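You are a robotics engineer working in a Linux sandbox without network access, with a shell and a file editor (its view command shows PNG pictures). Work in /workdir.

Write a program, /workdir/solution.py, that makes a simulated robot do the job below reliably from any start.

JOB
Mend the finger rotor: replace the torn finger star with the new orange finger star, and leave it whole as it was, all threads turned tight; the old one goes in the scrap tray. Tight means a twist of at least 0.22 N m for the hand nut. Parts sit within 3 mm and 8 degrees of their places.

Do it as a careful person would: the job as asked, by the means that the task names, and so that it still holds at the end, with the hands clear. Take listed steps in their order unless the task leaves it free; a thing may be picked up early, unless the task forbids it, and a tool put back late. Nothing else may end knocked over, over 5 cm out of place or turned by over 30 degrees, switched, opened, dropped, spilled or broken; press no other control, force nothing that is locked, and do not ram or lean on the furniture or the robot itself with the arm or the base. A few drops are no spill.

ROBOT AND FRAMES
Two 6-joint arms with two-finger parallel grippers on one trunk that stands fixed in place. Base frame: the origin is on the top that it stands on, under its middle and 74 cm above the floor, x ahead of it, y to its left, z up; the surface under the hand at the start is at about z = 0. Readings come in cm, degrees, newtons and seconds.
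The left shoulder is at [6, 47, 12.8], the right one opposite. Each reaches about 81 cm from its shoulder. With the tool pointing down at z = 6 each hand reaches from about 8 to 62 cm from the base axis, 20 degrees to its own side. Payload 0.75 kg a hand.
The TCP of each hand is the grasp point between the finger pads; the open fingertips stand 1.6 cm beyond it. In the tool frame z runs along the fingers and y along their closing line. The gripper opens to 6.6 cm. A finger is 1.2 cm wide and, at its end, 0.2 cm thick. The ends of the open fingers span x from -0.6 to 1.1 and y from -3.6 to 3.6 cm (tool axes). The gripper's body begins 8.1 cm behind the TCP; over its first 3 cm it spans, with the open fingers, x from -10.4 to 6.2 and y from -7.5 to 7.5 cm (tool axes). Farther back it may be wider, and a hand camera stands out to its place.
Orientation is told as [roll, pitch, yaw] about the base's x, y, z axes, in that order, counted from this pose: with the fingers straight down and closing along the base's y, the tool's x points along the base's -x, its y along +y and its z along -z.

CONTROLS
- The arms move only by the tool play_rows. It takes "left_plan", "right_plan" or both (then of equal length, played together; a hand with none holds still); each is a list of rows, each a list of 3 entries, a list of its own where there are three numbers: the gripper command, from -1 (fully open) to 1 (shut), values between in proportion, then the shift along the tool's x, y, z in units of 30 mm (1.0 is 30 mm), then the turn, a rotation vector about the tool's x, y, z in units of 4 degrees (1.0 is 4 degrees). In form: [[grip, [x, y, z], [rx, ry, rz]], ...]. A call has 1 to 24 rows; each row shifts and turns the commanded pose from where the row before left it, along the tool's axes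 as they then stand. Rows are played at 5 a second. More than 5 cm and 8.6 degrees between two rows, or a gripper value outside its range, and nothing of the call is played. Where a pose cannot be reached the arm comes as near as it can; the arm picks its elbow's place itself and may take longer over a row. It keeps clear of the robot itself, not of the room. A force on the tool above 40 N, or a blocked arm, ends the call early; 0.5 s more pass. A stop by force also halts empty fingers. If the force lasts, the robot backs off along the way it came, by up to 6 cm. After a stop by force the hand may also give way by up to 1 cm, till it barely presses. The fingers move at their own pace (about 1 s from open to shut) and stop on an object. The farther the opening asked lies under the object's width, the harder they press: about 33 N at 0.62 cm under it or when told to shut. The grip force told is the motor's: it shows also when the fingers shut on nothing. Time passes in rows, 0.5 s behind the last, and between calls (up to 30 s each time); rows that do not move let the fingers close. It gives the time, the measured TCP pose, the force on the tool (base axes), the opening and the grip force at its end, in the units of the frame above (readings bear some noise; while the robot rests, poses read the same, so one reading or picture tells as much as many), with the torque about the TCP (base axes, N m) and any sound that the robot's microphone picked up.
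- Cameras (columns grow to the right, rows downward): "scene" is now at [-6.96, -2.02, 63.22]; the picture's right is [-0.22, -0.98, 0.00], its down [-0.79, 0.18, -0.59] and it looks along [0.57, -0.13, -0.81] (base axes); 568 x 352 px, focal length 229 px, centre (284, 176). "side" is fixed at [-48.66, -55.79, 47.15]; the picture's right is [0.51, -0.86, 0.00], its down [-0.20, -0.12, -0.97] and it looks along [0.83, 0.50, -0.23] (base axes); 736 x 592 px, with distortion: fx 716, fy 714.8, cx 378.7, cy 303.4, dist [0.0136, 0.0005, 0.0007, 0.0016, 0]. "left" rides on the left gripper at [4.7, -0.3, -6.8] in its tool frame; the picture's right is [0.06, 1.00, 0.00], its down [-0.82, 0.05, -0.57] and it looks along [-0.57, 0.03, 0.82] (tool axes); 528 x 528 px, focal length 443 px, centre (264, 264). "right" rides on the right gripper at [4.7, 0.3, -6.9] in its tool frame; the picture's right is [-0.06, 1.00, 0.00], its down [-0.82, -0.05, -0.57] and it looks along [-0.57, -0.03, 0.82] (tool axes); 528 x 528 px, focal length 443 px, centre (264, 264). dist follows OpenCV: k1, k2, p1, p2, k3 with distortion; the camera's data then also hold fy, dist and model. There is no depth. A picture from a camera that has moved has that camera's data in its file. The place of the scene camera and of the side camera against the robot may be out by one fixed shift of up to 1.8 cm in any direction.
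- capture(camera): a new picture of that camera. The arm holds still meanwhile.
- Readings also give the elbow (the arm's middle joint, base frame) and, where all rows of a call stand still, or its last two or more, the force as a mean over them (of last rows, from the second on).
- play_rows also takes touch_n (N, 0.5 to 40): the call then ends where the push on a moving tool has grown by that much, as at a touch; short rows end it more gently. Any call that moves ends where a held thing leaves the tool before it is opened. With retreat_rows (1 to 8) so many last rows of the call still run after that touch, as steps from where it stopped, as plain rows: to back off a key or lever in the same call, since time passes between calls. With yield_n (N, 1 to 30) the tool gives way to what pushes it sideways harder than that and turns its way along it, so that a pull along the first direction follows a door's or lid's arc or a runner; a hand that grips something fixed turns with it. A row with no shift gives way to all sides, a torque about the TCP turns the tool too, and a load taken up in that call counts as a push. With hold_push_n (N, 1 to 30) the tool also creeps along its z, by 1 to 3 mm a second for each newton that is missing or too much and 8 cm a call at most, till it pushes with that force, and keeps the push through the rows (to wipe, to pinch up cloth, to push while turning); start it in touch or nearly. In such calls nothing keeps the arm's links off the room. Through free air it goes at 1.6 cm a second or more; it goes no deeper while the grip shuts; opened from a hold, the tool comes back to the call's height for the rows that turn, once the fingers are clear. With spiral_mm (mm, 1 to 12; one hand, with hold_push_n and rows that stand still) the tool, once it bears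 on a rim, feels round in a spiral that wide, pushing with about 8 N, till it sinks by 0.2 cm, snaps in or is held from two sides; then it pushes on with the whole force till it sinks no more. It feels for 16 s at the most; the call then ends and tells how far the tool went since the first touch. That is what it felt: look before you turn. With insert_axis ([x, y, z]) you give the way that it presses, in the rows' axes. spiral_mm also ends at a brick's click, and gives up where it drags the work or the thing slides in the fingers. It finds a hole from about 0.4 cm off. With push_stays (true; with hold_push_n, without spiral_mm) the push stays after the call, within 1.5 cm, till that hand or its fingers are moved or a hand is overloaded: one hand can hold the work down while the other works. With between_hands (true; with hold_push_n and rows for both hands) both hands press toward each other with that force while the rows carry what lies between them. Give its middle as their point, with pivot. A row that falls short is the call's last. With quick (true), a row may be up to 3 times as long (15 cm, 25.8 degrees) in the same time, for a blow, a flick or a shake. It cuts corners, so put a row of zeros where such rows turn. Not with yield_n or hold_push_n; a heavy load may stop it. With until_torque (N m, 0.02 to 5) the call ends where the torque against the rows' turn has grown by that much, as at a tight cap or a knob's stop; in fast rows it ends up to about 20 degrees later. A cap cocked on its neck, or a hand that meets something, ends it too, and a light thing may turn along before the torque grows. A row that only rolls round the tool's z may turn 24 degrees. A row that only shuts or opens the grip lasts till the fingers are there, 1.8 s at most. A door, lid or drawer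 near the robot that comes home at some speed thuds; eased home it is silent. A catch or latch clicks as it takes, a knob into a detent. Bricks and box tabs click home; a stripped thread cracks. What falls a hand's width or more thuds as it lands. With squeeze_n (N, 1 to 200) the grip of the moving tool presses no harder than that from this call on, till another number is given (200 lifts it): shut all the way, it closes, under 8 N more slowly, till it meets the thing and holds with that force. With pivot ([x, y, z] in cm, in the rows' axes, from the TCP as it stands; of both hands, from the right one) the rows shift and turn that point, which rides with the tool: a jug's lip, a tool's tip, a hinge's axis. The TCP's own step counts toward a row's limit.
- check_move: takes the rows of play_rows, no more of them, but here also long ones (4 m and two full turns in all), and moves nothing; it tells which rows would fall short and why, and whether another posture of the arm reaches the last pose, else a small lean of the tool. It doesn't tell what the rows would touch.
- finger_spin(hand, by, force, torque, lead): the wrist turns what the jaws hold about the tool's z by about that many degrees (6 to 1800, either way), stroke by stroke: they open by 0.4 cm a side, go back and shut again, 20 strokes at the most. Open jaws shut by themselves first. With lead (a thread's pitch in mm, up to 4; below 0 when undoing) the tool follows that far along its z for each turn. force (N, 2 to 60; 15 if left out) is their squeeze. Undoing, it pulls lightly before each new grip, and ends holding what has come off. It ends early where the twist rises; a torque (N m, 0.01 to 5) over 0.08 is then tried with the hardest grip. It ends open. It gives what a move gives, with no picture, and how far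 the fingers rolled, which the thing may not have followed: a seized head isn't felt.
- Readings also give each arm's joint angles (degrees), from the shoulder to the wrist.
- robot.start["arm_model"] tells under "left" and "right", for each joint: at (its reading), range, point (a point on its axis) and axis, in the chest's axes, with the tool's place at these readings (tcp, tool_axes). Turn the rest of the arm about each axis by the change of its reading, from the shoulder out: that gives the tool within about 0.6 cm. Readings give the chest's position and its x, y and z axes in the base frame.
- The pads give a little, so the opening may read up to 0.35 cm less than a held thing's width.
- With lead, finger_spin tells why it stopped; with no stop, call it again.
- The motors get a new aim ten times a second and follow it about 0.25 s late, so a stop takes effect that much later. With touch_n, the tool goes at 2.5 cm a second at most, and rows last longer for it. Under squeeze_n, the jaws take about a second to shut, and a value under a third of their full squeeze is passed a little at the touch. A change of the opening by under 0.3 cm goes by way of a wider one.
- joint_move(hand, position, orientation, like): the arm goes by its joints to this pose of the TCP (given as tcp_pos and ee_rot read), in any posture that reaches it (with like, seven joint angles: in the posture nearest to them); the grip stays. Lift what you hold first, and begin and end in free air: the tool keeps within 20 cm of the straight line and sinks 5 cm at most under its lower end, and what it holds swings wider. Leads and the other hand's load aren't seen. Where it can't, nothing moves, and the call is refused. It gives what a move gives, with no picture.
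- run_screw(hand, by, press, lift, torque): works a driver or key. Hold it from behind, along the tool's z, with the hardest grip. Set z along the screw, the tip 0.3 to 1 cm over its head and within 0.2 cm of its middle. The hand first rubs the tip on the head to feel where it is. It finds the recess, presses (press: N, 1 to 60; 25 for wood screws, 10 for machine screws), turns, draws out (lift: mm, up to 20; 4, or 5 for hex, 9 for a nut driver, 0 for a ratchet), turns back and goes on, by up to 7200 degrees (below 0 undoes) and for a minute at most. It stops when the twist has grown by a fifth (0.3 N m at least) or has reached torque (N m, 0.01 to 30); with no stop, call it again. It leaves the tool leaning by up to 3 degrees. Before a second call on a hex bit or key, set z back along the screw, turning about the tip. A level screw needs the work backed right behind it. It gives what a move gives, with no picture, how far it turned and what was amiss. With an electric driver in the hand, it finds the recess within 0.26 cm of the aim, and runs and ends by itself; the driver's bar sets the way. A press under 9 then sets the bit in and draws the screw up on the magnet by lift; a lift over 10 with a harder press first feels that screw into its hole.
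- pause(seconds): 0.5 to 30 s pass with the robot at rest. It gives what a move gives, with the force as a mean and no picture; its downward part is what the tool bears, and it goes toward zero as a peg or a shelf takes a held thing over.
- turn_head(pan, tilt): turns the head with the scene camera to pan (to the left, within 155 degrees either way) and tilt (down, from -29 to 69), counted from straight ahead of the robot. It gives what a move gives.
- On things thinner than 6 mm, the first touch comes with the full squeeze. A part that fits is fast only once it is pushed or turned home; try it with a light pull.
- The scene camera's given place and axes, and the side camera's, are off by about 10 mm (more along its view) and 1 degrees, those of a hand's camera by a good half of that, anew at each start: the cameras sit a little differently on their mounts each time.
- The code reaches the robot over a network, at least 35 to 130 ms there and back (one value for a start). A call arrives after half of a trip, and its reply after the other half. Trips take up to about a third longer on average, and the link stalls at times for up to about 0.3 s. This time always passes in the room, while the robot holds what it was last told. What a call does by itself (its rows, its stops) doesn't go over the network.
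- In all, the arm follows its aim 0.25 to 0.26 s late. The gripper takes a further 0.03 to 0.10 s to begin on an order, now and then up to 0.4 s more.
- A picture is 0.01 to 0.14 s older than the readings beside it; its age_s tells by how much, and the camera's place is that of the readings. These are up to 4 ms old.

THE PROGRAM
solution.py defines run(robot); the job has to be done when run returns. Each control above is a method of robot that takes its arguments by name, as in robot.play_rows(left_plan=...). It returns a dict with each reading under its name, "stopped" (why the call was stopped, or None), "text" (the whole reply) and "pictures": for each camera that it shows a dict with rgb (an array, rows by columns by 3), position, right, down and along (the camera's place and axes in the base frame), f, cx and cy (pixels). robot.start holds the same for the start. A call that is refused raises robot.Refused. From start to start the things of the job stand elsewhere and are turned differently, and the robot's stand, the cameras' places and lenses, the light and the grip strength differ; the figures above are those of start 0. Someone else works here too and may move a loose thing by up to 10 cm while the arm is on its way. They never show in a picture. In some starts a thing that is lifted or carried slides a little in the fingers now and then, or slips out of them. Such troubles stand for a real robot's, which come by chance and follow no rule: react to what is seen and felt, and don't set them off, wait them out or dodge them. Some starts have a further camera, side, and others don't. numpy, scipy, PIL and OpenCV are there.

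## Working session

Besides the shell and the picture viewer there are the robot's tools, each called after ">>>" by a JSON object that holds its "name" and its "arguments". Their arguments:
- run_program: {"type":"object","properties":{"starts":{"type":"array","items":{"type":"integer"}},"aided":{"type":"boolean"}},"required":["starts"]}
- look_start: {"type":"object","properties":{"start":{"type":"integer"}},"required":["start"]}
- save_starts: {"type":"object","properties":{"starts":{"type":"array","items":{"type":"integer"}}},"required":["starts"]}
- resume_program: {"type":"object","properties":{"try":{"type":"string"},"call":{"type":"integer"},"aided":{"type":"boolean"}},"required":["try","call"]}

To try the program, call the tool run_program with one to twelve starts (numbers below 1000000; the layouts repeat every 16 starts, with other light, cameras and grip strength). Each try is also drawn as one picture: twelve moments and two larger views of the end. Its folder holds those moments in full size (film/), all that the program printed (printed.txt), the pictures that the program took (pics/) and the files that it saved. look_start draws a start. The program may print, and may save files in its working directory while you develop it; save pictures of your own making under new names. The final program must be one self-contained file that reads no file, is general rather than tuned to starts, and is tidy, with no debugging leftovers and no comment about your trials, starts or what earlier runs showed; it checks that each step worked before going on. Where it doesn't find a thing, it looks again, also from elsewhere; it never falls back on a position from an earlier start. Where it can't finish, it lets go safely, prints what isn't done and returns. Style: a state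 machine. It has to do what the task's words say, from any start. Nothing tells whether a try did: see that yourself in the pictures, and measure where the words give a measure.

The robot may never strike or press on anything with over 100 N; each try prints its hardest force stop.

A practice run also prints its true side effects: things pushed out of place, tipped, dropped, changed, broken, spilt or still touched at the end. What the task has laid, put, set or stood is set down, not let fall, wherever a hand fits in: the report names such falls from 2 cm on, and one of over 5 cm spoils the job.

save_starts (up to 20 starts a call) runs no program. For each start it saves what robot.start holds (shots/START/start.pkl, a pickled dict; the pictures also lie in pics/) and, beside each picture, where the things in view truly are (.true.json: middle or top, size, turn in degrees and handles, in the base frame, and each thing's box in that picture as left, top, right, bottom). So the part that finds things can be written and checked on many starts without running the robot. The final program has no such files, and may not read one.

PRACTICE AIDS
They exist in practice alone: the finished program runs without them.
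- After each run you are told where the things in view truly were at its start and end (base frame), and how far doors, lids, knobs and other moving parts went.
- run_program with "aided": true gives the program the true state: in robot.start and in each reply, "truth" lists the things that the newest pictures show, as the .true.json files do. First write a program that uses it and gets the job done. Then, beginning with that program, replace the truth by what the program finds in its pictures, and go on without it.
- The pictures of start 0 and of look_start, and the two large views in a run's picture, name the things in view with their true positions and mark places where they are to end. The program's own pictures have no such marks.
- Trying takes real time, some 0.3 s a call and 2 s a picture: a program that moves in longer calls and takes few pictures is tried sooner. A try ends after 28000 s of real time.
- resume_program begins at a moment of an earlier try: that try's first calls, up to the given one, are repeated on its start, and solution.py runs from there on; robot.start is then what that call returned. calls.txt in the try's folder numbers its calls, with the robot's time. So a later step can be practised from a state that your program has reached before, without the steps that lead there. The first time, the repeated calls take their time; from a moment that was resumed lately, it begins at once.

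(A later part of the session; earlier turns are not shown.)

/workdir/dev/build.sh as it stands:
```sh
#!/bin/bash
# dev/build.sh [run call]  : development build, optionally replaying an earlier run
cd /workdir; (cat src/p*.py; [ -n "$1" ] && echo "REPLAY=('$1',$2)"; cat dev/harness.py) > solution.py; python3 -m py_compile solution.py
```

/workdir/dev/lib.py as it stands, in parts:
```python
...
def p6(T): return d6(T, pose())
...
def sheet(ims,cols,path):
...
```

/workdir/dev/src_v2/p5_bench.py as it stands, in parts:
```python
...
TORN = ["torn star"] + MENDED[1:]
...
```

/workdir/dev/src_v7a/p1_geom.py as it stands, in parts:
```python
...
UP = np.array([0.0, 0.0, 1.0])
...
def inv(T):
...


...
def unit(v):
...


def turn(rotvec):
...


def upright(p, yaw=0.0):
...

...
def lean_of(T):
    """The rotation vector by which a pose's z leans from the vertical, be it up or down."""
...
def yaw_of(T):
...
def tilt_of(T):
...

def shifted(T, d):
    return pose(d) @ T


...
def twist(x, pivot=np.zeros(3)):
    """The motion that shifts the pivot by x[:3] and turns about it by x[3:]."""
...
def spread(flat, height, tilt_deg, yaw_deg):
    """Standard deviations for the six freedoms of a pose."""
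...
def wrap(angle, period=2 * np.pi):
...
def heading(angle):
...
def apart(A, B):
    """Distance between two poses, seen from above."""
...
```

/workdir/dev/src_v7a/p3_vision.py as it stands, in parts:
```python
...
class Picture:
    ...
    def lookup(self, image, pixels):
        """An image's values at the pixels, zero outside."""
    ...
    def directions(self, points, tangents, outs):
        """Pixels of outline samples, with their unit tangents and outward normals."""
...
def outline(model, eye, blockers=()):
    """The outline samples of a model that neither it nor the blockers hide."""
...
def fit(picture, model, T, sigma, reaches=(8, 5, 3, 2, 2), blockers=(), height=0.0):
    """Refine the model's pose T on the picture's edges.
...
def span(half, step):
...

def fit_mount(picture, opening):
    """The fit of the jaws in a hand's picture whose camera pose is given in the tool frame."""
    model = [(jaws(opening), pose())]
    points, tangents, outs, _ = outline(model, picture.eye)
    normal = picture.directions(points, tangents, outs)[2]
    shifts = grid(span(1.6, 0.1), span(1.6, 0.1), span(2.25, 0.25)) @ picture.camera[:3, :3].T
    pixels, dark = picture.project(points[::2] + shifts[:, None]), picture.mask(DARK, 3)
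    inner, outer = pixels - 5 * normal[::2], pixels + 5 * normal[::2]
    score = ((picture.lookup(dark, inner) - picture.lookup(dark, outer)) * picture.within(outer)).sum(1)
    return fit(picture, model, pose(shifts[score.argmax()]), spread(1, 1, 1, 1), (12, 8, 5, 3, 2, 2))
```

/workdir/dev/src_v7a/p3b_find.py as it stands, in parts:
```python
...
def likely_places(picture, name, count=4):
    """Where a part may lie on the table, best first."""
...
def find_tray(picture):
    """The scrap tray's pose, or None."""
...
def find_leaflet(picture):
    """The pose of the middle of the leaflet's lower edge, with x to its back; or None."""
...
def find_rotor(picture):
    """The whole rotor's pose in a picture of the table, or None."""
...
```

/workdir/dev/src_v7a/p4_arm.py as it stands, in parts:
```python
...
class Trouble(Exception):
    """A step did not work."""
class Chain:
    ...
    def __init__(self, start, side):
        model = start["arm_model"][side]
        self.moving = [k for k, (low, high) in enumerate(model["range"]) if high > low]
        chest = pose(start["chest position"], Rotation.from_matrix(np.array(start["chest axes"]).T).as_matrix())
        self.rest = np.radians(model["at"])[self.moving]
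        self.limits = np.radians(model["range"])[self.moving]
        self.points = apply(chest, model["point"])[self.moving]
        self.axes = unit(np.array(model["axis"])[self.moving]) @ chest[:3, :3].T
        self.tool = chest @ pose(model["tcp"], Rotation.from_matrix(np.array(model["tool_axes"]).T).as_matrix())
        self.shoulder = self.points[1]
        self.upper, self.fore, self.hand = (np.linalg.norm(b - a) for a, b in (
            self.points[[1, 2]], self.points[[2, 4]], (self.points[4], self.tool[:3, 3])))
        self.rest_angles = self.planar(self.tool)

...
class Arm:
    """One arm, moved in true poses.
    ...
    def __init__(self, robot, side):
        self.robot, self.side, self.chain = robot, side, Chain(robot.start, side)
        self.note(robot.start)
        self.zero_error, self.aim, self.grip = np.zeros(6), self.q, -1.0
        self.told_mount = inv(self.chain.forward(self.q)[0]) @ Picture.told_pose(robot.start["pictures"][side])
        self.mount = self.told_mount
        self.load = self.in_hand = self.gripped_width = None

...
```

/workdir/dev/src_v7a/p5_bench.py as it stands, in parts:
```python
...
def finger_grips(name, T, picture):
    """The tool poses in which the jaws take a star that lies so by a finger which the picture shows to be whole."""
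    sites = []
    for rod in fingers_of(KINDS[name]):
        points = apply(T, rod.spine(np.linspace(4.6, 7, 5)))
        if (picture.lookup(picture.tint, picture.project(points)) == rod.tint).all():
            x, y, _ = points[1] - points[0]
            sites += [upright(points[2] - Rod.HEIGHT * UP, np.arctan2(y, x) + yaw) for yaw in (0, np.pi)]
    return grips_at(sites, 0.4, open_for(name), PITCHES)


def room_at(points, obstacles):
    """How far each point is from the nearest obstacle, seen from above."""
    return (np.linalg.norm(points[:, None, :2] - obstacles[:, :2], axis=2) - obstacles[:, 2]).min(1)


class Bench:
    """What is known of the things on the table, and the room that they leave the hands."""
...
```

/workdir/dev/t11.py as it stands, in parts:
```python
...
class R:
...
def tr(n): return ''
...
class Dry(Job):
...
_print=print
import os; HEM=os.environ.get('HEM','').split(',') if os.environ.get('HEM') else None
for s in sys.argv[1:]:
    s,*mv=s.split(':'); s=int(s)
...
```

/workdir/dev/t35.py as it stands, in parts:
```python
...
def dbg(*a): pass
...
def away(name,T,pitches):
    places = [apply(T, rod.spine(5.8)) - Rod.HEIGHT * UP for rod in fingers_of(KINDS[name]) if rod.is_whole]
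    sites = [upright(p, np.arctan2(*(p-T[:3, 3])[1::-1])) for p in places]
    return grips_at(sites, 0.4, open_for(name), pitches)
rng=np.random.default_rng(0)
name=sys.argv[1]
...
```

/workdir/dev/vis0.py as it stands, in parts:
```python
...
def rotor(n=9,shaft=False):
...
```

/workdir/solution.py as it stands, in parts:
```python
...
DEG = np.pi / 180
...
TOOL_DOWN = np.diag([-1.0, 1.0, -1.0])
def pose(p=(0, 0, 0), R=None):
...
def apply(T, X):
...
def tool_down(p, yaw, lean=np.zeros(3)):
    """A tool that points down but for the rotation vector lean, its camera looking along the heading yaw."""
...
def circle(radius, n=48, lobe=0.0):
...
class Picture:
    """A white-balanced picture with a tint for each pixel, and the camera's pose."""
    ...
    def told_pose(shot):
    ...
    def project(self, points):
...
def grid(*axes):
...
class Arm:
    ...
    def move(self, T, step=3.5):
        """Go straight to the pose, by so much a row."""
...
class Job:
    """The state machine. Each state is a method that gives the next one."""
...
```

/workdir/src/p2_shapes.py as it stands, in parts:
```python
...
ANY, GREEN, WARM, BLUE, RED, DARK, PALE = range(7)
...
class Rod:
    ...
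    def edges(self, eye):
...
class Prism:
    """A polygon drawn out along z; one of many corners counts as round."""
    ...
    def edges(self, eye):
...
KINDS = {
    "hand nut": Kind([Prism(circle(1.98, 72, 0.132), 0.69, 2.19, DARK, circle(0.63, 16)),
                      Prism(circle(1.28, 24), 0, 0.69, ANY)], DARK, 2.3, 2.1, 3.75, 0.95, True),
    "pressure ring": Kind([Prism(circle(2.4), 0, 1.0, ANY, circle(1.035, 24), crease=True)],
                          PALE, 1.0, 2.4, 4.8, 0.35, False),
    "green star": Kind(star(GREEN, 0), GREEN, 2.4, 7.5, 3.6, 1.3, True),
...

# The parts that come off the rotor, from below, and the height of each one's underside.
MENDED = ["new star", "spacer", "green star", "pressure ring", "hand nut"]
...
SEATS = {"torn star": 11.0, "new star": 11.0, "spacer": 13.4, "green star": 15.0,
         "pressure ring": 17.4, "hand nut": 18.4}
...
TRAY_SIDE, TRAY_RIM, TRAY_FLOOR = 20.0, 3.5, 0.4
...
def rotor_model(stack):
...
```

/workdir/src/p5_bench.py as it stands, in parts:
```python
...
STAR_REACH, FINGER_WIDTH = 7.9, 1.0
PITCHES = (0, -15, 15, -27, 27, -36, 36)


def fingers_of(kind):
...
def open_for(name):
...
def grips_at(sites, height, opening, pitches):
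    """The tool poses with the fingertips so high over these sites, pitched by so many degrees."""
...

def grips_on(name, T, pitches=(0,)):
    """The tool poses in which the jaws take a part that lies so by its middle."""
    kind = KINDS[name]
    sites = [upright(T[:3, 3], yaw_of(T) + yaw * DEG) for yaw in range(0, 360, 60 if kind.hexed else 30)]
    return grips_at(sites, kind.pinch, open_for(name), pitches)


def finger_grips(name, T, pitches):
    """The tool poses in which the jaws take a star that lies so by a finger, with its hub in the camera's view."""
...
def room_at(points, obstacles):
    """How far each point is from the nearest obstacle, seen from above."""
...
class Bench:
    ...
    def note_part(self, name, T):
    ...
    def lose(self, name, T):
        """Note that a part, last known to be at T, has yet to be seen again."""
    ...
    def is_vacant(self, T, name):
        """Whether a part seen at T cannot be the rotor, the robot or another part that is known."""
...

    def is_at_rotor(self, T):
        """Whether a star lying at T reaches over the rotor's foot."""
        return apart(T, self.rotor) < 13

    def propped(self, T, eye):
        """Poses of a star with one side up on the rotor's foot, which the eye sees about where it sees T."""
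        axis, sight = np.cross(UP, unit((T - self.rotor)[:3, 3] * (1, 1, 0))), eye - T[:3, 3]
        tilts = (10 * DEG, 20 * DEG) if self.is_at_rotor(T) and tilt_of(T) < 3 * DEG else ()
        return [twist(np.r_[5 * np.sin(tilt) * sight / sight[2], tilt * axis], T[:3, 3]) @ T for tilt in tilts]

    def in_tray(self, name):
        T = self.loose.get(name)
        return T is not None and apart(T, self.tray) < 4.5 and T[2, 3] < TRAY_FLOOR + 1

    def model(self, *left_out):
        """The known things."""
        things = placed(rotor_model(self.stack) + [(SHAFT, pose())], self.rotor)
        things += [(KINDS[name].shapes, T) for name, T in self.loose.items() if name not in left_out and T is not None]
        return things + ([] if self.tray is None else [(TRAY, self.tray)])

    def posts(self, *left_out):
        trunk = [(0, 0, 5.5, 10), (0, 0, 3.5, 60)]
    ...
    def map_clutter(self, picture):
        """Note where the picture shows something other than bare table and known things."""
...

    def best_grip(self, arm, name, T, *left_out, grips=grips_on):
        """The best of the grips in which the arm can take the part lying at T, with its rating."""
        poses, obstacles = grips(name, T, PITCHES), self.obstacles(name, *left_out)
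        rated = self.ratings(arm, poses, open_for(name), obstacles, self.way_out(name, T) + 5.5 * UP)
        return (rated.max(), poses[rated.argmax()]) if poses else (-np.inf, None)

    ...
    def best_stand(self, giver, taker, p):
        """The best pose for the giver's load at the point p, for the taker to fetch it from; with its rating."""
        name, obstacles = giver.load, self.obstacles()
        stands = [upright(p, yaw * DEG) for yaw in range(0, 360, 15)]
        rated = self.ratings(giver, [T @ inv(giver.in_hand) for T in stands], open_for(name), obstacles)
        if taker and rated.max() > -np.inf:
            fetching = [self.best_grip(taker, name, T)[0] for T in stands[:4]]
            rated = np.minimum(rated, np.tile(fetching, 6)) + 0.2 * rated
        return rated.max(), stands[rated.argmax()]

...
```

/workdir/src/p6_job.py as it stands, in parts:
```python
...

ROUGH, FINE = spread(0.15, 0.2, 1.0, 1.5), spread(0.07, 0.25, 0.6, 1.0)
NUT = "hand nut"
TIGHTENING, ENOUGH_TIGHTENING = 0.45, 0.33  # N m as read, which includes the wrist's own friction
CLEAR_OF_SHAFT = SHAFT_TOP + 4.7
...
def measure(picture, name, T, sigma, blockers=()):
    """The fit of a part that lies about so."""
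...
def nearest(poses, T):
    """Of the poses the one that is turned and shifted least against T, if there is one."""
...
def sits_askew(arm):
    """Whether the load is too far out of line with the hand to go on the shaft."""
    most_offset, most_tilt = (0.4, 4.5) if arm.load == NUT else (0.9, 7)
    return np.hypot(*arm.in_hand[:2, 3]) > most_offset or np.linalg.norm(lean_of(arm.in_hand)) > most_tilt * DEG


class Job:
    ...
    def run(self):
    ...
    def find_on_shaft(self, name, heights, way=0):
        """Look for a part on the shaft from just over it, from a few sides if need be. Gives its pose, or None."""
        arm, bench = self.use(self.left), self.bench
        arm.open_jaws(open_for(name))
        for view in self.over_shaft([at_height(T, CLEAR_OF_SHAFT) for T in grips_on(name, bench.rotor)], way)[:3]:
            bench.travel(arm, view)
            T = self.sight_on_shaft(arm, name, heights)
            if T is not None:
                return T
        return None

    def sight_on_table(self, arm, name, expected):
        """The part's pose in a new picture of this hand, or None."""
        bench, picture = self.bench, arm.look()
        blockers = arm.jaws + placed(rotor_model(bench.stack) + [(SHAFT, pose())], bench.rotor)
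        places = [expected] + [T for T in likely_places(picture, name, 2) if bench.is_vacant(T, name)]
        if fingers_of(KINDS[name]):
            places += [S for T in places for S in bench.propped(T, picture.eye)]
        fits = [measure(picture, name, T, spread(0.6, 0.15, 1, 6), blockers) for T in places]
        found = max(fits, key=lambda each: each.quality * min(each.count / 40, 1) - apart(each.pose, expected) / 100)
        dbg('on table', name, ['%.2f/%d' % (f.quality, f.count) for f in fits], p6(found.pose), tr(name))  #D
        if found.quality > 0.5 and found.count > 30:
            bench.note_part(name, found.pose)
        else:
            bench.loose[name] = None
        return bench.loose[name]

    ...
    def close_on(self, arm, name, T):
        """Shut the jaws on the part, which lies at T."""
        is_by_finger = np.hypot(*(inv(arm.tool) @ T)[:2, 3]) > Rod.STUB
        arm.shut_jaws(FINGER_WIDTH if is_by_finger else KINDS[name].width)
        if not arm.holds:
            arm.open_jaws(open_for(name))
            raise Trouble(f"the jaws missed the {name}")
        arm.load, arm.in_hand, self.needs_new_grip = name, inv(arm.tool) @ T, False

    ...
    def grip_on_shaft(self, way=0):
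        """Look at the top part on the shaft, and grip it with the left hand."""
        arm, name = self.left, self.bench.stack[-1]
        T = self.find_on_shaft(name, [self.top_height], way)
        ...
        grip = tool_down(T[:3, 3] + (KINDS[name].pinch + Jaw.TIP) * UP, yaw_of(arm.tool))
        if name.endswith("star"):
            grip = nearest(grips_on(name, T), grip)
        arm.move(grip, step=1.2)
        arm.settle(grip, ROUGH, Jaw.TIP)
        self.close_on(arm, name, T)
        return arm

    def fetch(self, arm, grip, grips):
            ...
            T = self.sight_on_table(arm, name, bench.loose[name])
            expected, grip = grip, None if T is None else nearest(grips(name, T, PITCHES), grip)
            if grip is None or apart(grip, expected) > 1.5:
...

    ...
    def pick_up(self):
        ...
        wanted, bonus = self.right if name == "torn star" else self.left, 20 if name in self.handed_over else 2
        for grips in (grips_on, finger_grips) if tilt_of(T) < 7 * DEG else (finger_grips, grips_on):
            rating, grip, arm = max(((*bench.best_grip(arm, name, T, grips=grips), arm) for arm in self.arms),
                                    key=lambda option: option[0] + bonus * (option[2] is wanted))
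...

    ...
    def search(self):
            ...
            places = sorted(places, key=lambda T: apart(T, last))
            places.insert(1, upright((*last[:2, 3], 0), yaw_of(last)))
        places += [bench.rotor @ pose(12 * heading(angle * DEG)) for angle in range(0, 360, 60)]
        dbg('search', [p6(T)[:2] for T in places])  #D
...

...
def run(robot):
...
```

View /workdir/dev/v37.png

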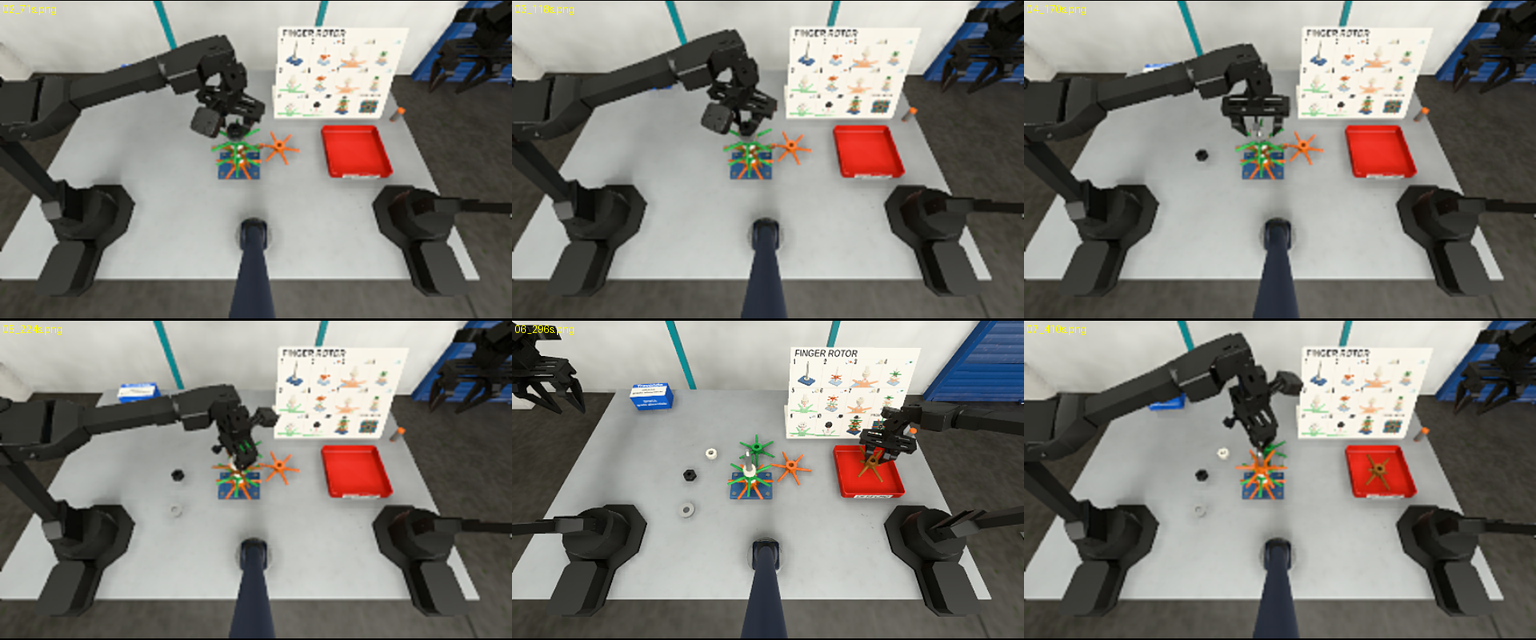

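```bash
cd /workdir && dev/build.sh && cat >> solution.py <<'E'
def _run(robot):
    job = Job(robot); arm = job.right
    arm.move(tool_down((20, -22, 30), 0))
    arm.move(tool_down((0, -20, 26), (36.3 - 90) * DEG + np.pi * 0))
    robot.capture(camera='side')
    arm.move(tool_down((0, -20, 26), (36.3 + 90) * DEG))
    robot.capture(camera='side')
E
```

```text
(no output)
```

>>> {"name": "run_program", "arguments": {"starts": [0], "aided": true}}

```text
start 0: the program ran to its end; ended at 11 s after 6 calls; force stops 0; side effects: none; picture: runs/025_start0/film.png
truly, at the start (base frame, cm): orange finger star middle [23.5, 5.0, 4.2], turned -90.0 degrees; spacer middle [23.5, 5.0, 6.2], turned -90.0 degrees; green finger star middle [23.5, 5.0, 8.2], turned -90.0 degrees; spacer middle [23.5, 5.0, 10.2], turned -90.0 degrees; orange finger star middle [32.9, -9.0, 1.2], turned -157.0 degrees; spacer middle [23.5, 5.0, 14.2], turned -90.0 degrees; green finger star middle [23.5, 5.0, 16.2], turned -90.0 degrees; pressure ring middle [23.5, 5.0, 17.9], turned -90.0 degrees; hand nut middle [23.5, 5.0, 19.5], turned -90.0 degrees; torn finger star middle [23.5, 5.0, 12.2], turned -90.0 degrees; rotor scrap top [29.0, -35.0, 0.4], turned -90.0 degrees; scrap tray middle [29.0, -35.0, 1.8], turned -90.0 degrees; leaflet middle [60.2, -30.1, 13.3], turned -98.0 degrees
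truly, at the end (base frame, cm): orange finger star middle [23.5, 5.0, 4.2], turned -90.0 degrees; spacer middle [23.5, 5.0, 6.2], turned -90.0 degrees; green finger star middle [23.5, 5.0, 8.2], turned -90.0 degrees; spacer middle [23.5, 5.0, 10.2], turned -90.0 degrees; orange finger star middle [32.9, -9.0, 1.2], turned -157.0 degrees; spacer middle [23.5, 5.0, 14.2], turned -90.0 degrees; green finger star middle [23.5, 5.0, 16.2], turned -90.0 degrees; pressure ring middle [23.5, 5.0, 17.9], turned -90.0 degrees; hand nut middle [23.5, 5.0, 19.5], turned -90.0 degrees; torn finger star middle [23.5, 5.0, 12.2], turned -90.0 degrees; rotor scrap top [29.0, -35.0, 0.4], turned -90.0 degrees; scrap tray middle [29.0, -35.0, 1.8], turned -90.0 degrees
```

```bash
cd /workdir && cp dev/final_v6.py solution.py && cat > dev/t36.py <<'E'
exec(open('/workdir/dev/lib.py').read())
ims=[]
L=pickle.load(open('runs/025_start0/log.pkl','rb'))
for n,kw,d in L:
  if n!='capture': continue
  sh=d['pictures']['side']; pic=Picture(sh,Picture.told_pose(sh)); side='right'
  axes = Rotation.from_euler("xyz", d[side + "_ee_rot"], degrees=True).as_matrix() @ TOOL_DOWN
  T=pose(d[side+'_tcp_pos'],axes); c=pic.project(apply(T,(0,0,-8))); k=2.5
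  im=cv2.resize((255*(sh['rgb']/255.)**0.6).astype(np.uint8),None,fx=k,fy=k,interpolation=cv2.INTER_CUBIC)
  for p in grid(np.arange(-12,13,2.),[0],np.arange(-16,3,2.)):
      uv=pic.project(apply(T,p)); cv2.circle(im,tuple((uv*k).astype(int).tolist()),4 if not p.any() else 2,(0,255,255) if p[0]>=0 else (255,0,0),-1)
  x,y=(c*k).astype(int); h=380
  ims+= [im[max(y-h,0):y+h,max(x-h,0):x+h]]
sheet(ims[:2],2,'dev/v36.png')
E
python3 dev/t36.py
```

```text
Traceback (most recent call last):
  File "/workdir/dev/t36.py", line 7, in <module>
    axes = Rotation.from_euler("xyz", d[side + "_ee_rot"], degrees=True).as_matrix() @ TOOL_DOWN
                                      ~^^^^^^^^^^^^^^^^^^
KeyError: 'right_ee_rot'
```

View /workdir/dev/v36.png

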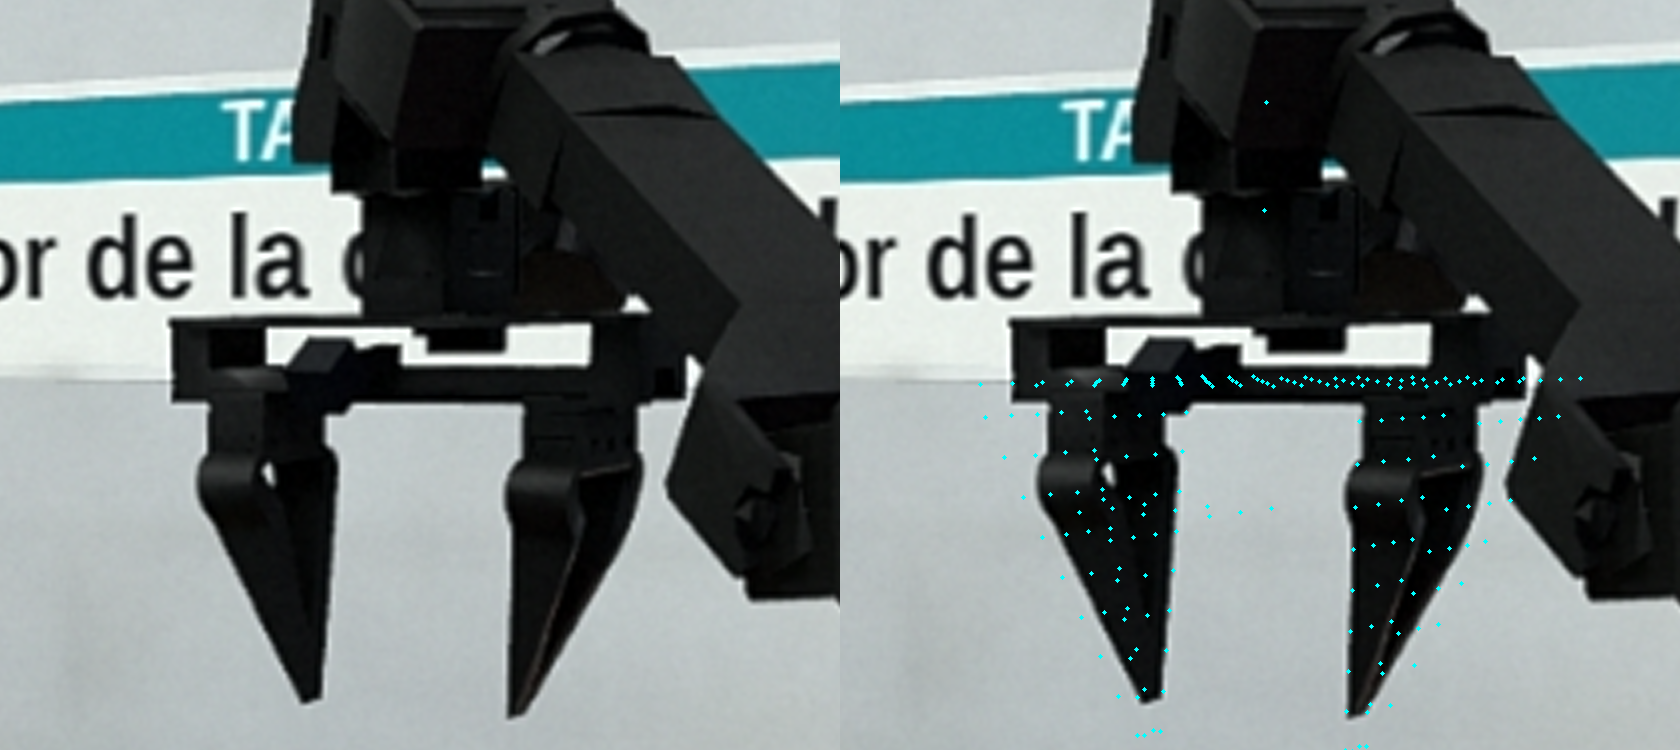

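```bash
cd /workdir && sed -i "s/  if n!='capture': continue/  if n!='capture': last=d; continue\n  d={**last,**d}/" dev/t36.py && python3 dev/t36.py
```

```text
(no output)
```

View /workdir/dev/v36.png

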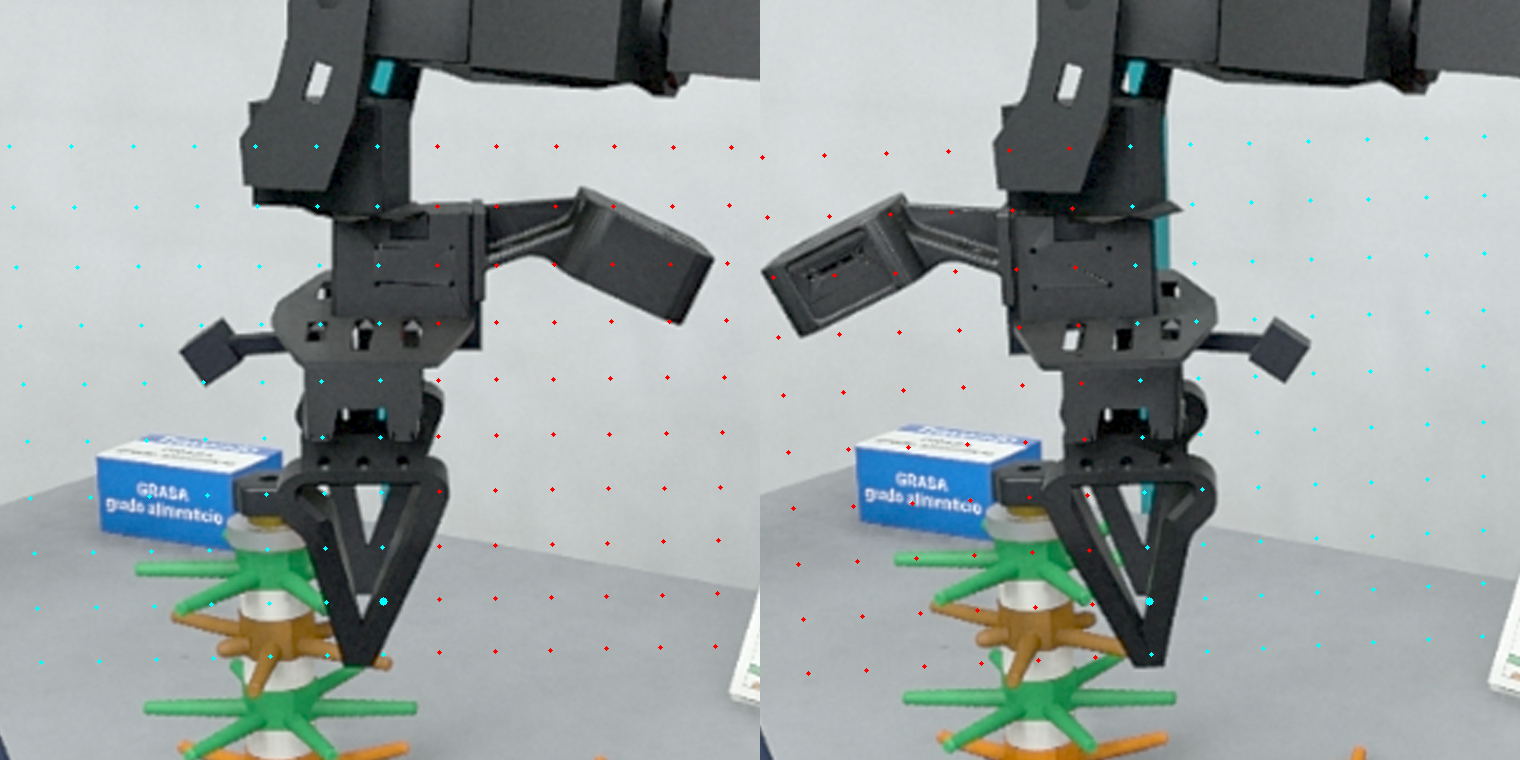

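```bash
cd /workdir && cp -r src dev/src_v7b && python3 - <<'E'
def sub(f,a,b,n=1):
    s=open(f).read(); assert s.count(a)==n,(f,a,s.count(a)); open(f,'w').write(s.replace(a,b))
f='src/p1_geom.py'
sub(f,'''def shifted(T, d):''','''def tilted(T, tilt):
    """The axes of a pose, turned the shortest way till z makes this angle with the vertical."""
    return turn((tilt - tilt_of(T)) * unit(np.cross(UP, T[:3, 2]))) @ T[:3, :3]


def shifted(T, d):''')

f='src/p2_shapes.py'
sub(f,'''                      Prism(circle(1.28, 24), 0, 0.69, ANY)], DARK, 2.3, 2.1, 3.75, 0.95, True),''',
'''                      Prism(circle(1.28, 24), 0, 0.69, ANY, circle(0.63, 16), crease=True)],
                     DARK, 2.3, 2.1, 3.75, 0.95, True),''')
sub(f,'''# The parts that come off the rotor''','''UPRIGHT, ON_EDGE, UPSIDE_DOWN = range(3)


def stance_of(T):
    """How a part lies, in quarter turns from upright."""
    return round(tilt_of(T) / (90 * DEG))


def is_star(name):
    return name.endswith("star")


def middle_of(name, T):
    return apply(T, KINDS[name].height / 2 * UP)


def resting(name, p, R):
    """The pose of a part with the axes R that rests with its middle over the point p."""
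    kind = KINDS[name]
    height = kind.radius if stance_of(R) == ON_EDGE else kind.height / 2
    return pose(p + height * UP, R) @ pose(-kind.height / 2 * UP)


# The parts that come off the rotor''')
sub(f,'''True),
}

UPRIGHT''','''True),
}
UPRIGHT''')

f='src/p3b_find.py'
sub(f,'''    kind = KINDS[name]
    is_star = len(kind.shapes) > 2
    found = (star_places if is_star else disc_places)(picture, kind, count)
''','''    found = (star_places if is_star(name) else disc_places)(picture, KINDS[name], count)
''')

f='src/p3_vision.py'
sub(f,'''def fit_mount(picture, opening):''','''def sweep_edges(picture, shapes, poses, shifts):
    """Of the poses, each tried with all the shifts, the one that puts most of the shapes' outline on edges."""
    down, across = np.gradient(cv2.GaussianBlur(picture.rgb.mean(2), (0, 0), 2))
    slope = across + 1j * down
    field, options = slope ** 2 / (np.abs(slope) ** 2 + 0.01 ** 2), []
    for T in poses:
        points, tangents, outs, _ = outline([(shapes, T)], picture.eye)
        normal = picture.directions(points, tangents, outs)[2] @ (1, -1j)
        score = (picture.lookup(field, picture.project(points + shifts[:, None])) * normal ** 2).real.mean(1)
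        options.append((score.max(), shifted(T, shifts[score.argmax()])))
    return max(options, key=lambda option: option[0])[1]


def fit_mount(picture, opening):''')

f='src/p4_arm.py'
sub(f,'''        self.limits = np.radians(model["range"])[self.moving]
''','''        self.limits = np.radians(model["range"])[self.moving]
        self.limits[4, 0] = 12 * DEG  # a straight wrist cannot follow a path
''')
sub(f,"self.load = self.in_hand = self.gripped_width = None","self.load = self.in_hand = self.stance = self.gripped_width = None")

f='src/p5_bench.py'
sub(f,'''PITCHES = (0, -15, 15, -27, 27, -36, 36)
''','''PITCHES, TIPPING_PITCH = (0, -15, 15, -27, 27, -36, 36), 40
''')
sub(f,'''def grips_on(name, T, pitches=(0,)):
    """The tool poses in which the jaws take a part that lies so by its middle."""
    kind = KINDS[name]
    sites = [upright(T[:3, 3], yaw_of(T) + yaw * DEG) for yaw in range(0, 360, 60 if kind.hexed else 30)]
    return grips_at(sites, kind.pinch, open_for(name), pitches)


def finger_grips(name, T, pitches):''','''def body_grips(name, T, pitches=PITCHES):
    """The tool poses in which the jaws take a part that lies so across its body."""
    kind, p = KINDS[name], T[:3, 3]
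    height, yaws = kind.pinch, yaw_of(T) + np.arange(0, 360, 60 if kind.hexed else 30) * DEG
    if stance_of(T) != UPRIGHT:
        x, y, z = apply(T, (kind.shapes[0].low + kind.shapes[0].high) / 2 * UP)
        p, height = (x, y, 0), z - 0.3
    if stance_of(T) == ON_EDGE:
        yaws = np.arctan2(T[1, 2], T[0, 2]) + np.array([0, np.pi])
    return grips_at([upright(p, yaw) for yaw in yaws], height, open_for(name), pitches)


def tipping_grips(name, T):
    """The tool poses from which a swing of the hand brings a tumbled part a quarter turn nearer to upright."""
    return [grip for grip in body_grips(name, T, [TIPPING_PITCH]) if grip[:3, 0] @ T[:3, 2] < 0]


def finger_grips(name, T):''')
sub(f,'''    return grips_at(sites, 0.4, open_for(name), pitches)
''','''    return grips_at(sites, 0.4, open_for(name), PITCHES)


def ways_to_grip(name, T):
    """The kinds of grips that suit a part which lies so, best first."""
    if stance_of(T) != UPRIGHT:
        return [finger_grips] if is_star(name) else [tipping_grips, body_grips]
    return [body_grips, finger_grips] if tilt_of(T) < 7 * DEG else [finger_grips, body_grips]
''')
sub(f,'''    def is_at_rotor(self, T):
        """Whether a star lying at T reaches over the rotor's foot."""
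        return apart(T, self.rotor) < 13

    def propped(self, T, eye):
        """Poses of a star with one side up on the rotor's foot, which the eye sees about where it sees T."""
        axis, sight = np.cross(UP, unit((T - self.rotor)[:3, 3] * (1, 1, 0))), eye - T[:3, 3]
        tilts = (10 * DEG, 20 * DEG) if self.is_at_rotor(T) and tilt_of(T) < 3 * DEG else ()
        return [twist(np.r_[5 * np.sin(tilt) * sight / sight[2], tilt * axis], T[:3, 3]) @ T for tilt in tilts]

    def in_tray(self, name):
        T = self.loose.get(name)
        return T is not None and apart(T, self.tray) < 4.5 and T[2, 3] < TRAY_FLOOR + 1
''','''    def is_at_rotor(self, T):
        """Whether a part lying at T may reach over the rotor's foot."""
        return apart(T, self.rotor) < 13

    def tumbled(self, name, T):
        """The ways in which a part that fell may have come to rest near T, as groups of like poses."""
        kind, p = KINDS[name], T[:3, 3] * (1, 1, 0)
        sides = (0,) if kind.tint == PALE else (0, np.pi)
        groups = [[resting(name, p, turn(yaw_of(T) * UP) @ turn((side, 0, 0)))] for side in sides]
        if self.is_at_rotor(T):  # with one side up on its foot
            axis = np.cross(UP, unit(p - self.rotor[:3, 3]))
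            groups += [[twist(np.r_[0.65 * kind.radius * tilt * UP, tilt * axis], p) @ S]
                       for S, in groups for tilt in (10 * DEG, 20 * DEG)]
        if not is_star(name):
            groups.append([resting(name, p, turn(yaw * DEG * UP) @ turn((0, 90 * DEG, 0))) for yaw in range(0, 360, 12)])
        return groups

    def in_tray(self, name):
        T = self.loose.get(name)
        return T is not None and apart(T, self.tray) < 4.5 and middle_of(name, T)[2] < TRAY_FLOOR + 2.2
''')
sub(f,'''    def best_grip(self, arm, name, T, *left_out, grips=grips_on):
        """The best of the grips in which the arm can take the part lying at T, with its rating."""
        poses, obstacles = grips(name, T, PITCHES), self.obstacles(name, *left_out)
''','''    def best_grip(self, arm, name, T, *left_out, grips=None):
        """The best of the grips in which the arm can take the part lying at T, with its rating."""
        poses, obstacles = (grips or ways_to_grip(name, T)[0])(name, T), self.obstacles(name, *left_out)
''')
sub(f,'''        stands = [upright(p, yaw * DEG) for yaw in range(0, 360, 15)]
''','''        axes = tilted(pose(R=TOOL_DOWN) @ giver.in_hand, giver.stance * 90 * DEG)
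        stands = [resting(name, p, turn(yaw * DEG * UP) @ axes) for yaw in range(0, 360, 15)]
''')
sub(f,'''            fetching = [self.best_grip(taker, name, T)[0] for T in stands[:4]]
            rated = np.minimum(rated, np.tile(fetching, 6)) + 0.2 * rated
''','''            unlike = stands[:4] if giver.stance == UPRIGHT else stands
            fetching = np.resize([self.best_grip(taker, name, T)[0] for T in unlike], len(stands))
            rated = np.minimum(rated, fetching) + 0.2 * rated
''')

f='src/p6_job.py'
sub(f,"ROUGH, FINE = spread(0.15, 0.2, 1.0, 1.5), spread(0.07, 0.25, 0.6, 1.0)\n","ROUGH, FINE = spread(0.15, 0.2, 1.0, 1.5), spread(0.07, 0.25, 0.6, 1.0)\nLYING, LEANING = spread(0.6, 0.15, 1, 6), spread(0.6, 0.5, 5, 6)\n")
sub(f,"or np.linalg.norm(lean_of(arm.in_hand)) > most_tilt * DEG","or tilt_of(arm.in_hand) < (180 - most_tilt) * DEG")
sub(f,"for T in grips_on(name, bench.rotor)], way)","for T in body_grips(name, bench.rotor, [0])], way)")
sub(f,'''        if name.endswith("star"):
            grip = nearest(grips_on(name, T), grip)''','''        if is_star(name):
            grip = nearest(body_grips(name, T, [0]), grip)''')
sub(f,'''        if fingers_of(KINDS[name]):
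            places += [S for T in places for S in bench.propped(T, picture.eye)]
        fits = [measure(picture, name, T, spread(0.6, 0.15, 1, 6), blockers) for T in places]
        found = max(fits, key=lambda each: each.quality * min(each.count / 40, 1) - apart(each.pose, expected) / 100)
        dbg('on table', name, ['%.2f/%d' % (f.quality, f.count) for f in fits], p6(found.pose), tr(name))  #D
        if found.quality > 0.5 and found.count > 30:
            bench.note_part(name, found.pose)
        else:
            bench.loose[name] = None
''','''        if bench.loose[name] is None:
            places += [sweep_edges(picture, KINDS[name].shapes, group, grid(span(2.4, 0.2), span(2.4, 0.2), [0]))
                       for T in places for group in bench.tumbled(name, T)]
        fits = [measure(picture, name, T, LYING if abs(wrap(tilt_of(T), 90 * DEG)) < 3 * DEG else LEANING, blockers)
                for T in places]
        dbg('on table', name, ['%d:%.2f/%d' % (tilt_of(f.pose) / DEG, f.quality, f.count) for f in fits if f.quality > 0.3], tr(name))  #D
        fits = [each for each in fits if each.quality > 0.5 and each.count > 30 and bench.is_vacant(each.pose, name)]
        bench.loose[name] = None
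        if fits:
            found = max(fits, key=lambda each: each.count * (2 - 1 / each.quality) - 2 * apart(each.pose, expected))
            dbg('   at', middle_of(name, found.pose), 'tilt %.0f' % (tilt_of(found.pose) / DEG), 'q %.2f' % found.quality)  #D
            bench.note_part(name, found.pose)
''')
sub(f,"arm.load, arm.in_hand, self.needs_new_grip = name, inv(arm.tool) @ T, False","arm.load, arm.in_hand, arm.stance, self.needs_new_grip = name, inv(arm.tool) @ T, stance_of(T), False")
sub(f,"nearest(grips(name, T, PITCHES), grip)","nearest(grips(name, T), grip)")
sub(f,'''        self.close_on(arm, name, T)
        way_out =''','''        self.close_on(arm, name, T)
        arm.stance -= grips is tipping_grips
        way_out =''')
sub(f,"        for grips in (grips_on, finger_grips) if tilt_of(T) < 7 * DEG else (finger_grips, grips_on):\n","""        if name in MENDED and is_star(name) and stance_of(T) != UPRIGHT:
            bench.lose(name, T)
            raise Trouble(f"the {name} lies upside down, and is too big to be tipped over")
        for grips in ways_to_grip(name, T):
""")
sub(f,"            places.insert(1, upright((*last[:2, 3], 0), yaw_of(last)))\n","            places.insert(1, upright((*last[:2, 3], 0), yaw_of(last)))\n")
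E
grep -n "grips_on" src/*.py dev/t11.py dev/t35.py; python3 dev/t11.py 0 1 3
```

```text
dev/t35.py:20:        for ch,g in (('h',grips_on),('f',finger_grips),('a',away)):
0 new at 33,-9 | tor l>12,-10 | get tor [2.8, 2.4] | tor r>30,-35 | get new [-4.3, 2.7] | new r>12,-10 | get new [2.7, 2.6] | OK 6.2
1 new at 23,-9 | tor l>39,42 | get new [-1.5, 2.0] | new r>12,-10 | get new [2.5, 2.9] | get tor [2.8, -inf] | tor l>12,-10 | get tor [2.6, 1.8] | tor r>29,-35 | OK 8.2
3 new at 35,-7 | tor l>10,10 | get tor [1.6, 1.3] | tor r>29,-40 | get new [-inf, -0.3] | new r>41,0 | get new [0.2, 0.3] | new l>45,31 | get new [3.0, -inf] | OK 15.1
```

```bash
cd /workdir && python3 - <<'E'
def sub(f,a,b,n=1):
    s=open(f).read(); assert s.count(a)==n,(f,a,s.count(a)); open(f,'w').write(s.replace(a,b))
f='src/p5_bench.py'
sub(f,'''    if stance_of(T) != UPRIGHT:
        return [finger_grips] if is_star(name) else [tipping_grips, body_grips]
    return [body_grips, finger_grips] if tilt_of(T) < 7 * DEG else [finger_grips, body_grips]
''','''    if not is_star(name):
        return [body_grips] if stance_of(T) == UPRIGHT else [tipping_grips, body_grips]
    if stance_of(T) != UPRIGHT:
        return [finger_grips]
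    return [body_grips, finger_grips] if tilt_of(T) < 7 * DEG else [finger_grips, body_grips]
''')
s=open('dev/t11.py').read()
head=s[:s.index("for s in sys.argv[1:]:")]
open('dev/t37.py','w').write(head+'''
name,tilt,seed=sys.argv[1],float(sys.argv[2]),int(sys.argv[3]); rng=np.random.default_rng(seed)
_put=put
def put(arm,T):
    _put(arm,T); qs.append(arm.q/DEG)
Arm.glide=lambda s,ps: [put(s,T) for T in ps]
for it in range(int(sys.argv[4])):
    s=int(rng.integers(16))
    r=R(); r.start=d=pickle.load(open(f'shots/{s}/start.pkl','rb')); pic=Picture(d['pictures']['scene'],Picture.told_pose(d['pictures']['scene']))
    job=Dry(r); b=job.bench; qs=[]
    f=find_rotor(pic); rot=pose((23.5,0 if s==3 else 5,0))
    f2=fit(pic,rotor_model(TORN),shifted(rot,f[:3,3]-rot[:3,3]),spread(1.5,1.5,1,1),(3,2,2),height=8)
    pic.camera=rot@inv(f2.pose)@pic.camera; b.rotor=rot; b.tray=find_tray(pic); b.leaflet=find_leaflet(pic); b.map_clutter(pic); b.note_part('new star',likely_places(pic,'new star')[0]); del b.loose['new star']
    k=MENDED.index(name) if name in MENDED else 0; b.stack=MENDED[:k]; job.top_height=SEATS[b.stack[-1]] if k else None
    b.loose['torn star']=b.tray@pose(.4*UP)
    for n,p in zip(MENDED[::-1],((27,26),(14.5,25),(34,22),(38,37),(52,20))):
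        if n not in b.stack and n!=name: b.note_part(n,pose((*p,0)))
    while True:
        p=rot[:3,3]+rng.uniform(9,25)*heading(rng.uniform(-40,160)*DEG)
        if room_at(p[None],b.obstacles(name))[0]>KINDS[name].radius-1 : break
    b.note_part(name,resting(name,p,turn(rng.uniform(0,6.3)*UP)@turn((0,tilt*DEG,0))))
    out=['%d,%d'%tuple(p[:2].round())]; t=time.time()
    print=lambda *a: out.append(' '.join(map(str,a))[:70].replace('The rotor is mended, its nut is tight and the torn star lies in the sc','OK'))
    job.run(); qs=np.array(qs)
    _print(s,' | '.join(out[:9]).replace("'",''),'q3 %d q4 %d dq %d'%(abs(qs[:,3]).max(),qs[:,4].min(),np.abs(np.diff(qs[:,3])).max()),'%.1f'%(time.time()-t),flush=True)
''')
E
nproc; (python3 dev/t37.py 'hand nut' 180 0 14 > /tmp/a1 2>&1 &  python3 dev/t37.py 'spacer' 90 1 8 > /tmp/a2 2>&1 & python3 dev/t37.py 'hand nut' 90 2 10 > /tmp/a3 2>&1 & python3 dev/t37.py 'torn star' 180 3 5 > /tmp/a4 2>&1 ; wait); tail -n 20 /tmp/a1 /tmp/a2 /tmp/a3 /tmp/a4
```

```text
2
==> /tmp/a1 <==
13 35,-2 | han r>40,0 | han l>30,26 | han l>31,26 | OK q3 70 q4 19 dq 10 24.7
10 6,18 | han l>28,31 | han l>31,22 | OK q3 66 q4 24 dq 21 10.7
15 9,15 | han l>30,26 | han l>31,26 | OK q3 74 q4 36 dq 12 8.9
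Traceback (most recent call last):
  File "/workdir/dev/t37.py", line 57, in <module>
    job.run(); qs=np.array(qs)
    ~~~~~~~^^
  File "/workdir/src/p6_job.py", line 59, in run
    state, steps = self.attempt(state), steps + 1
                   ~~~~~~~~~~~~^^^^^^^
  File "/workdir/src/p6_job.py", line 66, in attempt
    return state()
  File "/workdir/src/p6_job.py", line 604, in recover
    name = arm.load
           ^^^^^^^^
AttributeError: 'NoneType' object has no attribute 'load'

==> /tmp/a2 <==
7 47,0 | spa l>31,41 | spa l>38,41 | OK q3 71 q4 31 dq 9 22.2
Traceback (most recent call last):
  File "/workdir/dev/t37.py", line 57, in <module>
    job.run(); qs=np.array(qs)
    ~~~~~~~^^
  File "/workdir/src/p6_job.py", line 59, in run
    state, steps = self.attempt(state), steps + 1
                   ~~~~~~~~~~~~^^^^^^^
  File "/workdir/src/p6_job.py", line 66, in attempt
    return state()
  File "/workdir/src/p6_job.py", line 604, in recover
    name = arm.load
           ^^^^^^^^
AttributeError: 'NoneType' object has no attribute 'load'

==> /tmp/a3 <==
Traceback (most recent call last):
  File "/workdir/dev/t37.py", line 57, in <module>
    job.run(); qs=np.array(qs)
    ~~~~~~~^^
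  File "/workdir/src/p6_job.py", line 59, in run
    state, steps = self.attempt(state), steps + 1
                   ~~~~~~~~~~~~^^^^^^^
  File "/workdir/src/p6_job.py", line 66, in attempt
    return state()
  File "/workdir/src/p6_job.py", line 604, in recover
    name = arm.load
           ^^^^^^^^
AttributeError: 'NoneType' object has no attribute 'load'

==> /tmp/a4 <==
12 9,16 | get new [2.8, -inf] | get tor [2.5, -inf] | pick_up: the jaws missed the torn star | get tor [2.4, -inf] | pick_up: the jaws missed the torn star | get tor [2.4, -inf] | pick_up: the jaws missed the torn star | get tor [2.4, -inf] q3 0 q4 49 dq 0 5.9
1 7,13 | get new [2.8, -inf] | get tor [2.8, -inf] | pick_up: the jaws missed the torn star | get tor [2.9, -inf] | pick_up: the jaws missed the torn star | get tor [2.9, -inf] | pick_up: the jaws missed the torn star | get tor [2.9, -inf] q3 0 q4 48 dq 0 5.4
5 41,5 | get new [2.8, -inf] | get tor [2.4, -inf] | pick_up: the jaws missed the torn star | get tor [2.5, -inf] | pick_up: the jaws missed the torn star | get tor [2.5, -inf] | pick_up: the jaws missed the torn star | get tor [2.5, -inf] q3 0 q4 69 dq 0 3.7
12 36,-4 | get tor [-inf, 1.5] | pick_up: the jaws missed the torn star | get tor [-inf, 1.7] | pick_up: the jaws missed the torn star | get tor [-inf, 1.7] | pick_up: the jaws missed the torn star | get tor [-inf, 1.7] | pick_up: the jaws missed the torn star q3 0 q4 66 dq 0 6.3
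2 12,14 | get new [2.8, -inf] | get tor [1.6, -inf] | pick_up: the jaws missed the torn star | get tor [1.6, -inf] | pick_up: the jaws missed the torn star | get tor [1.6, -inf] | pick_up: the jaws missed the torn star | get tor [1.6, -inf] q3 0 q4 48 dq 0 4.5
```

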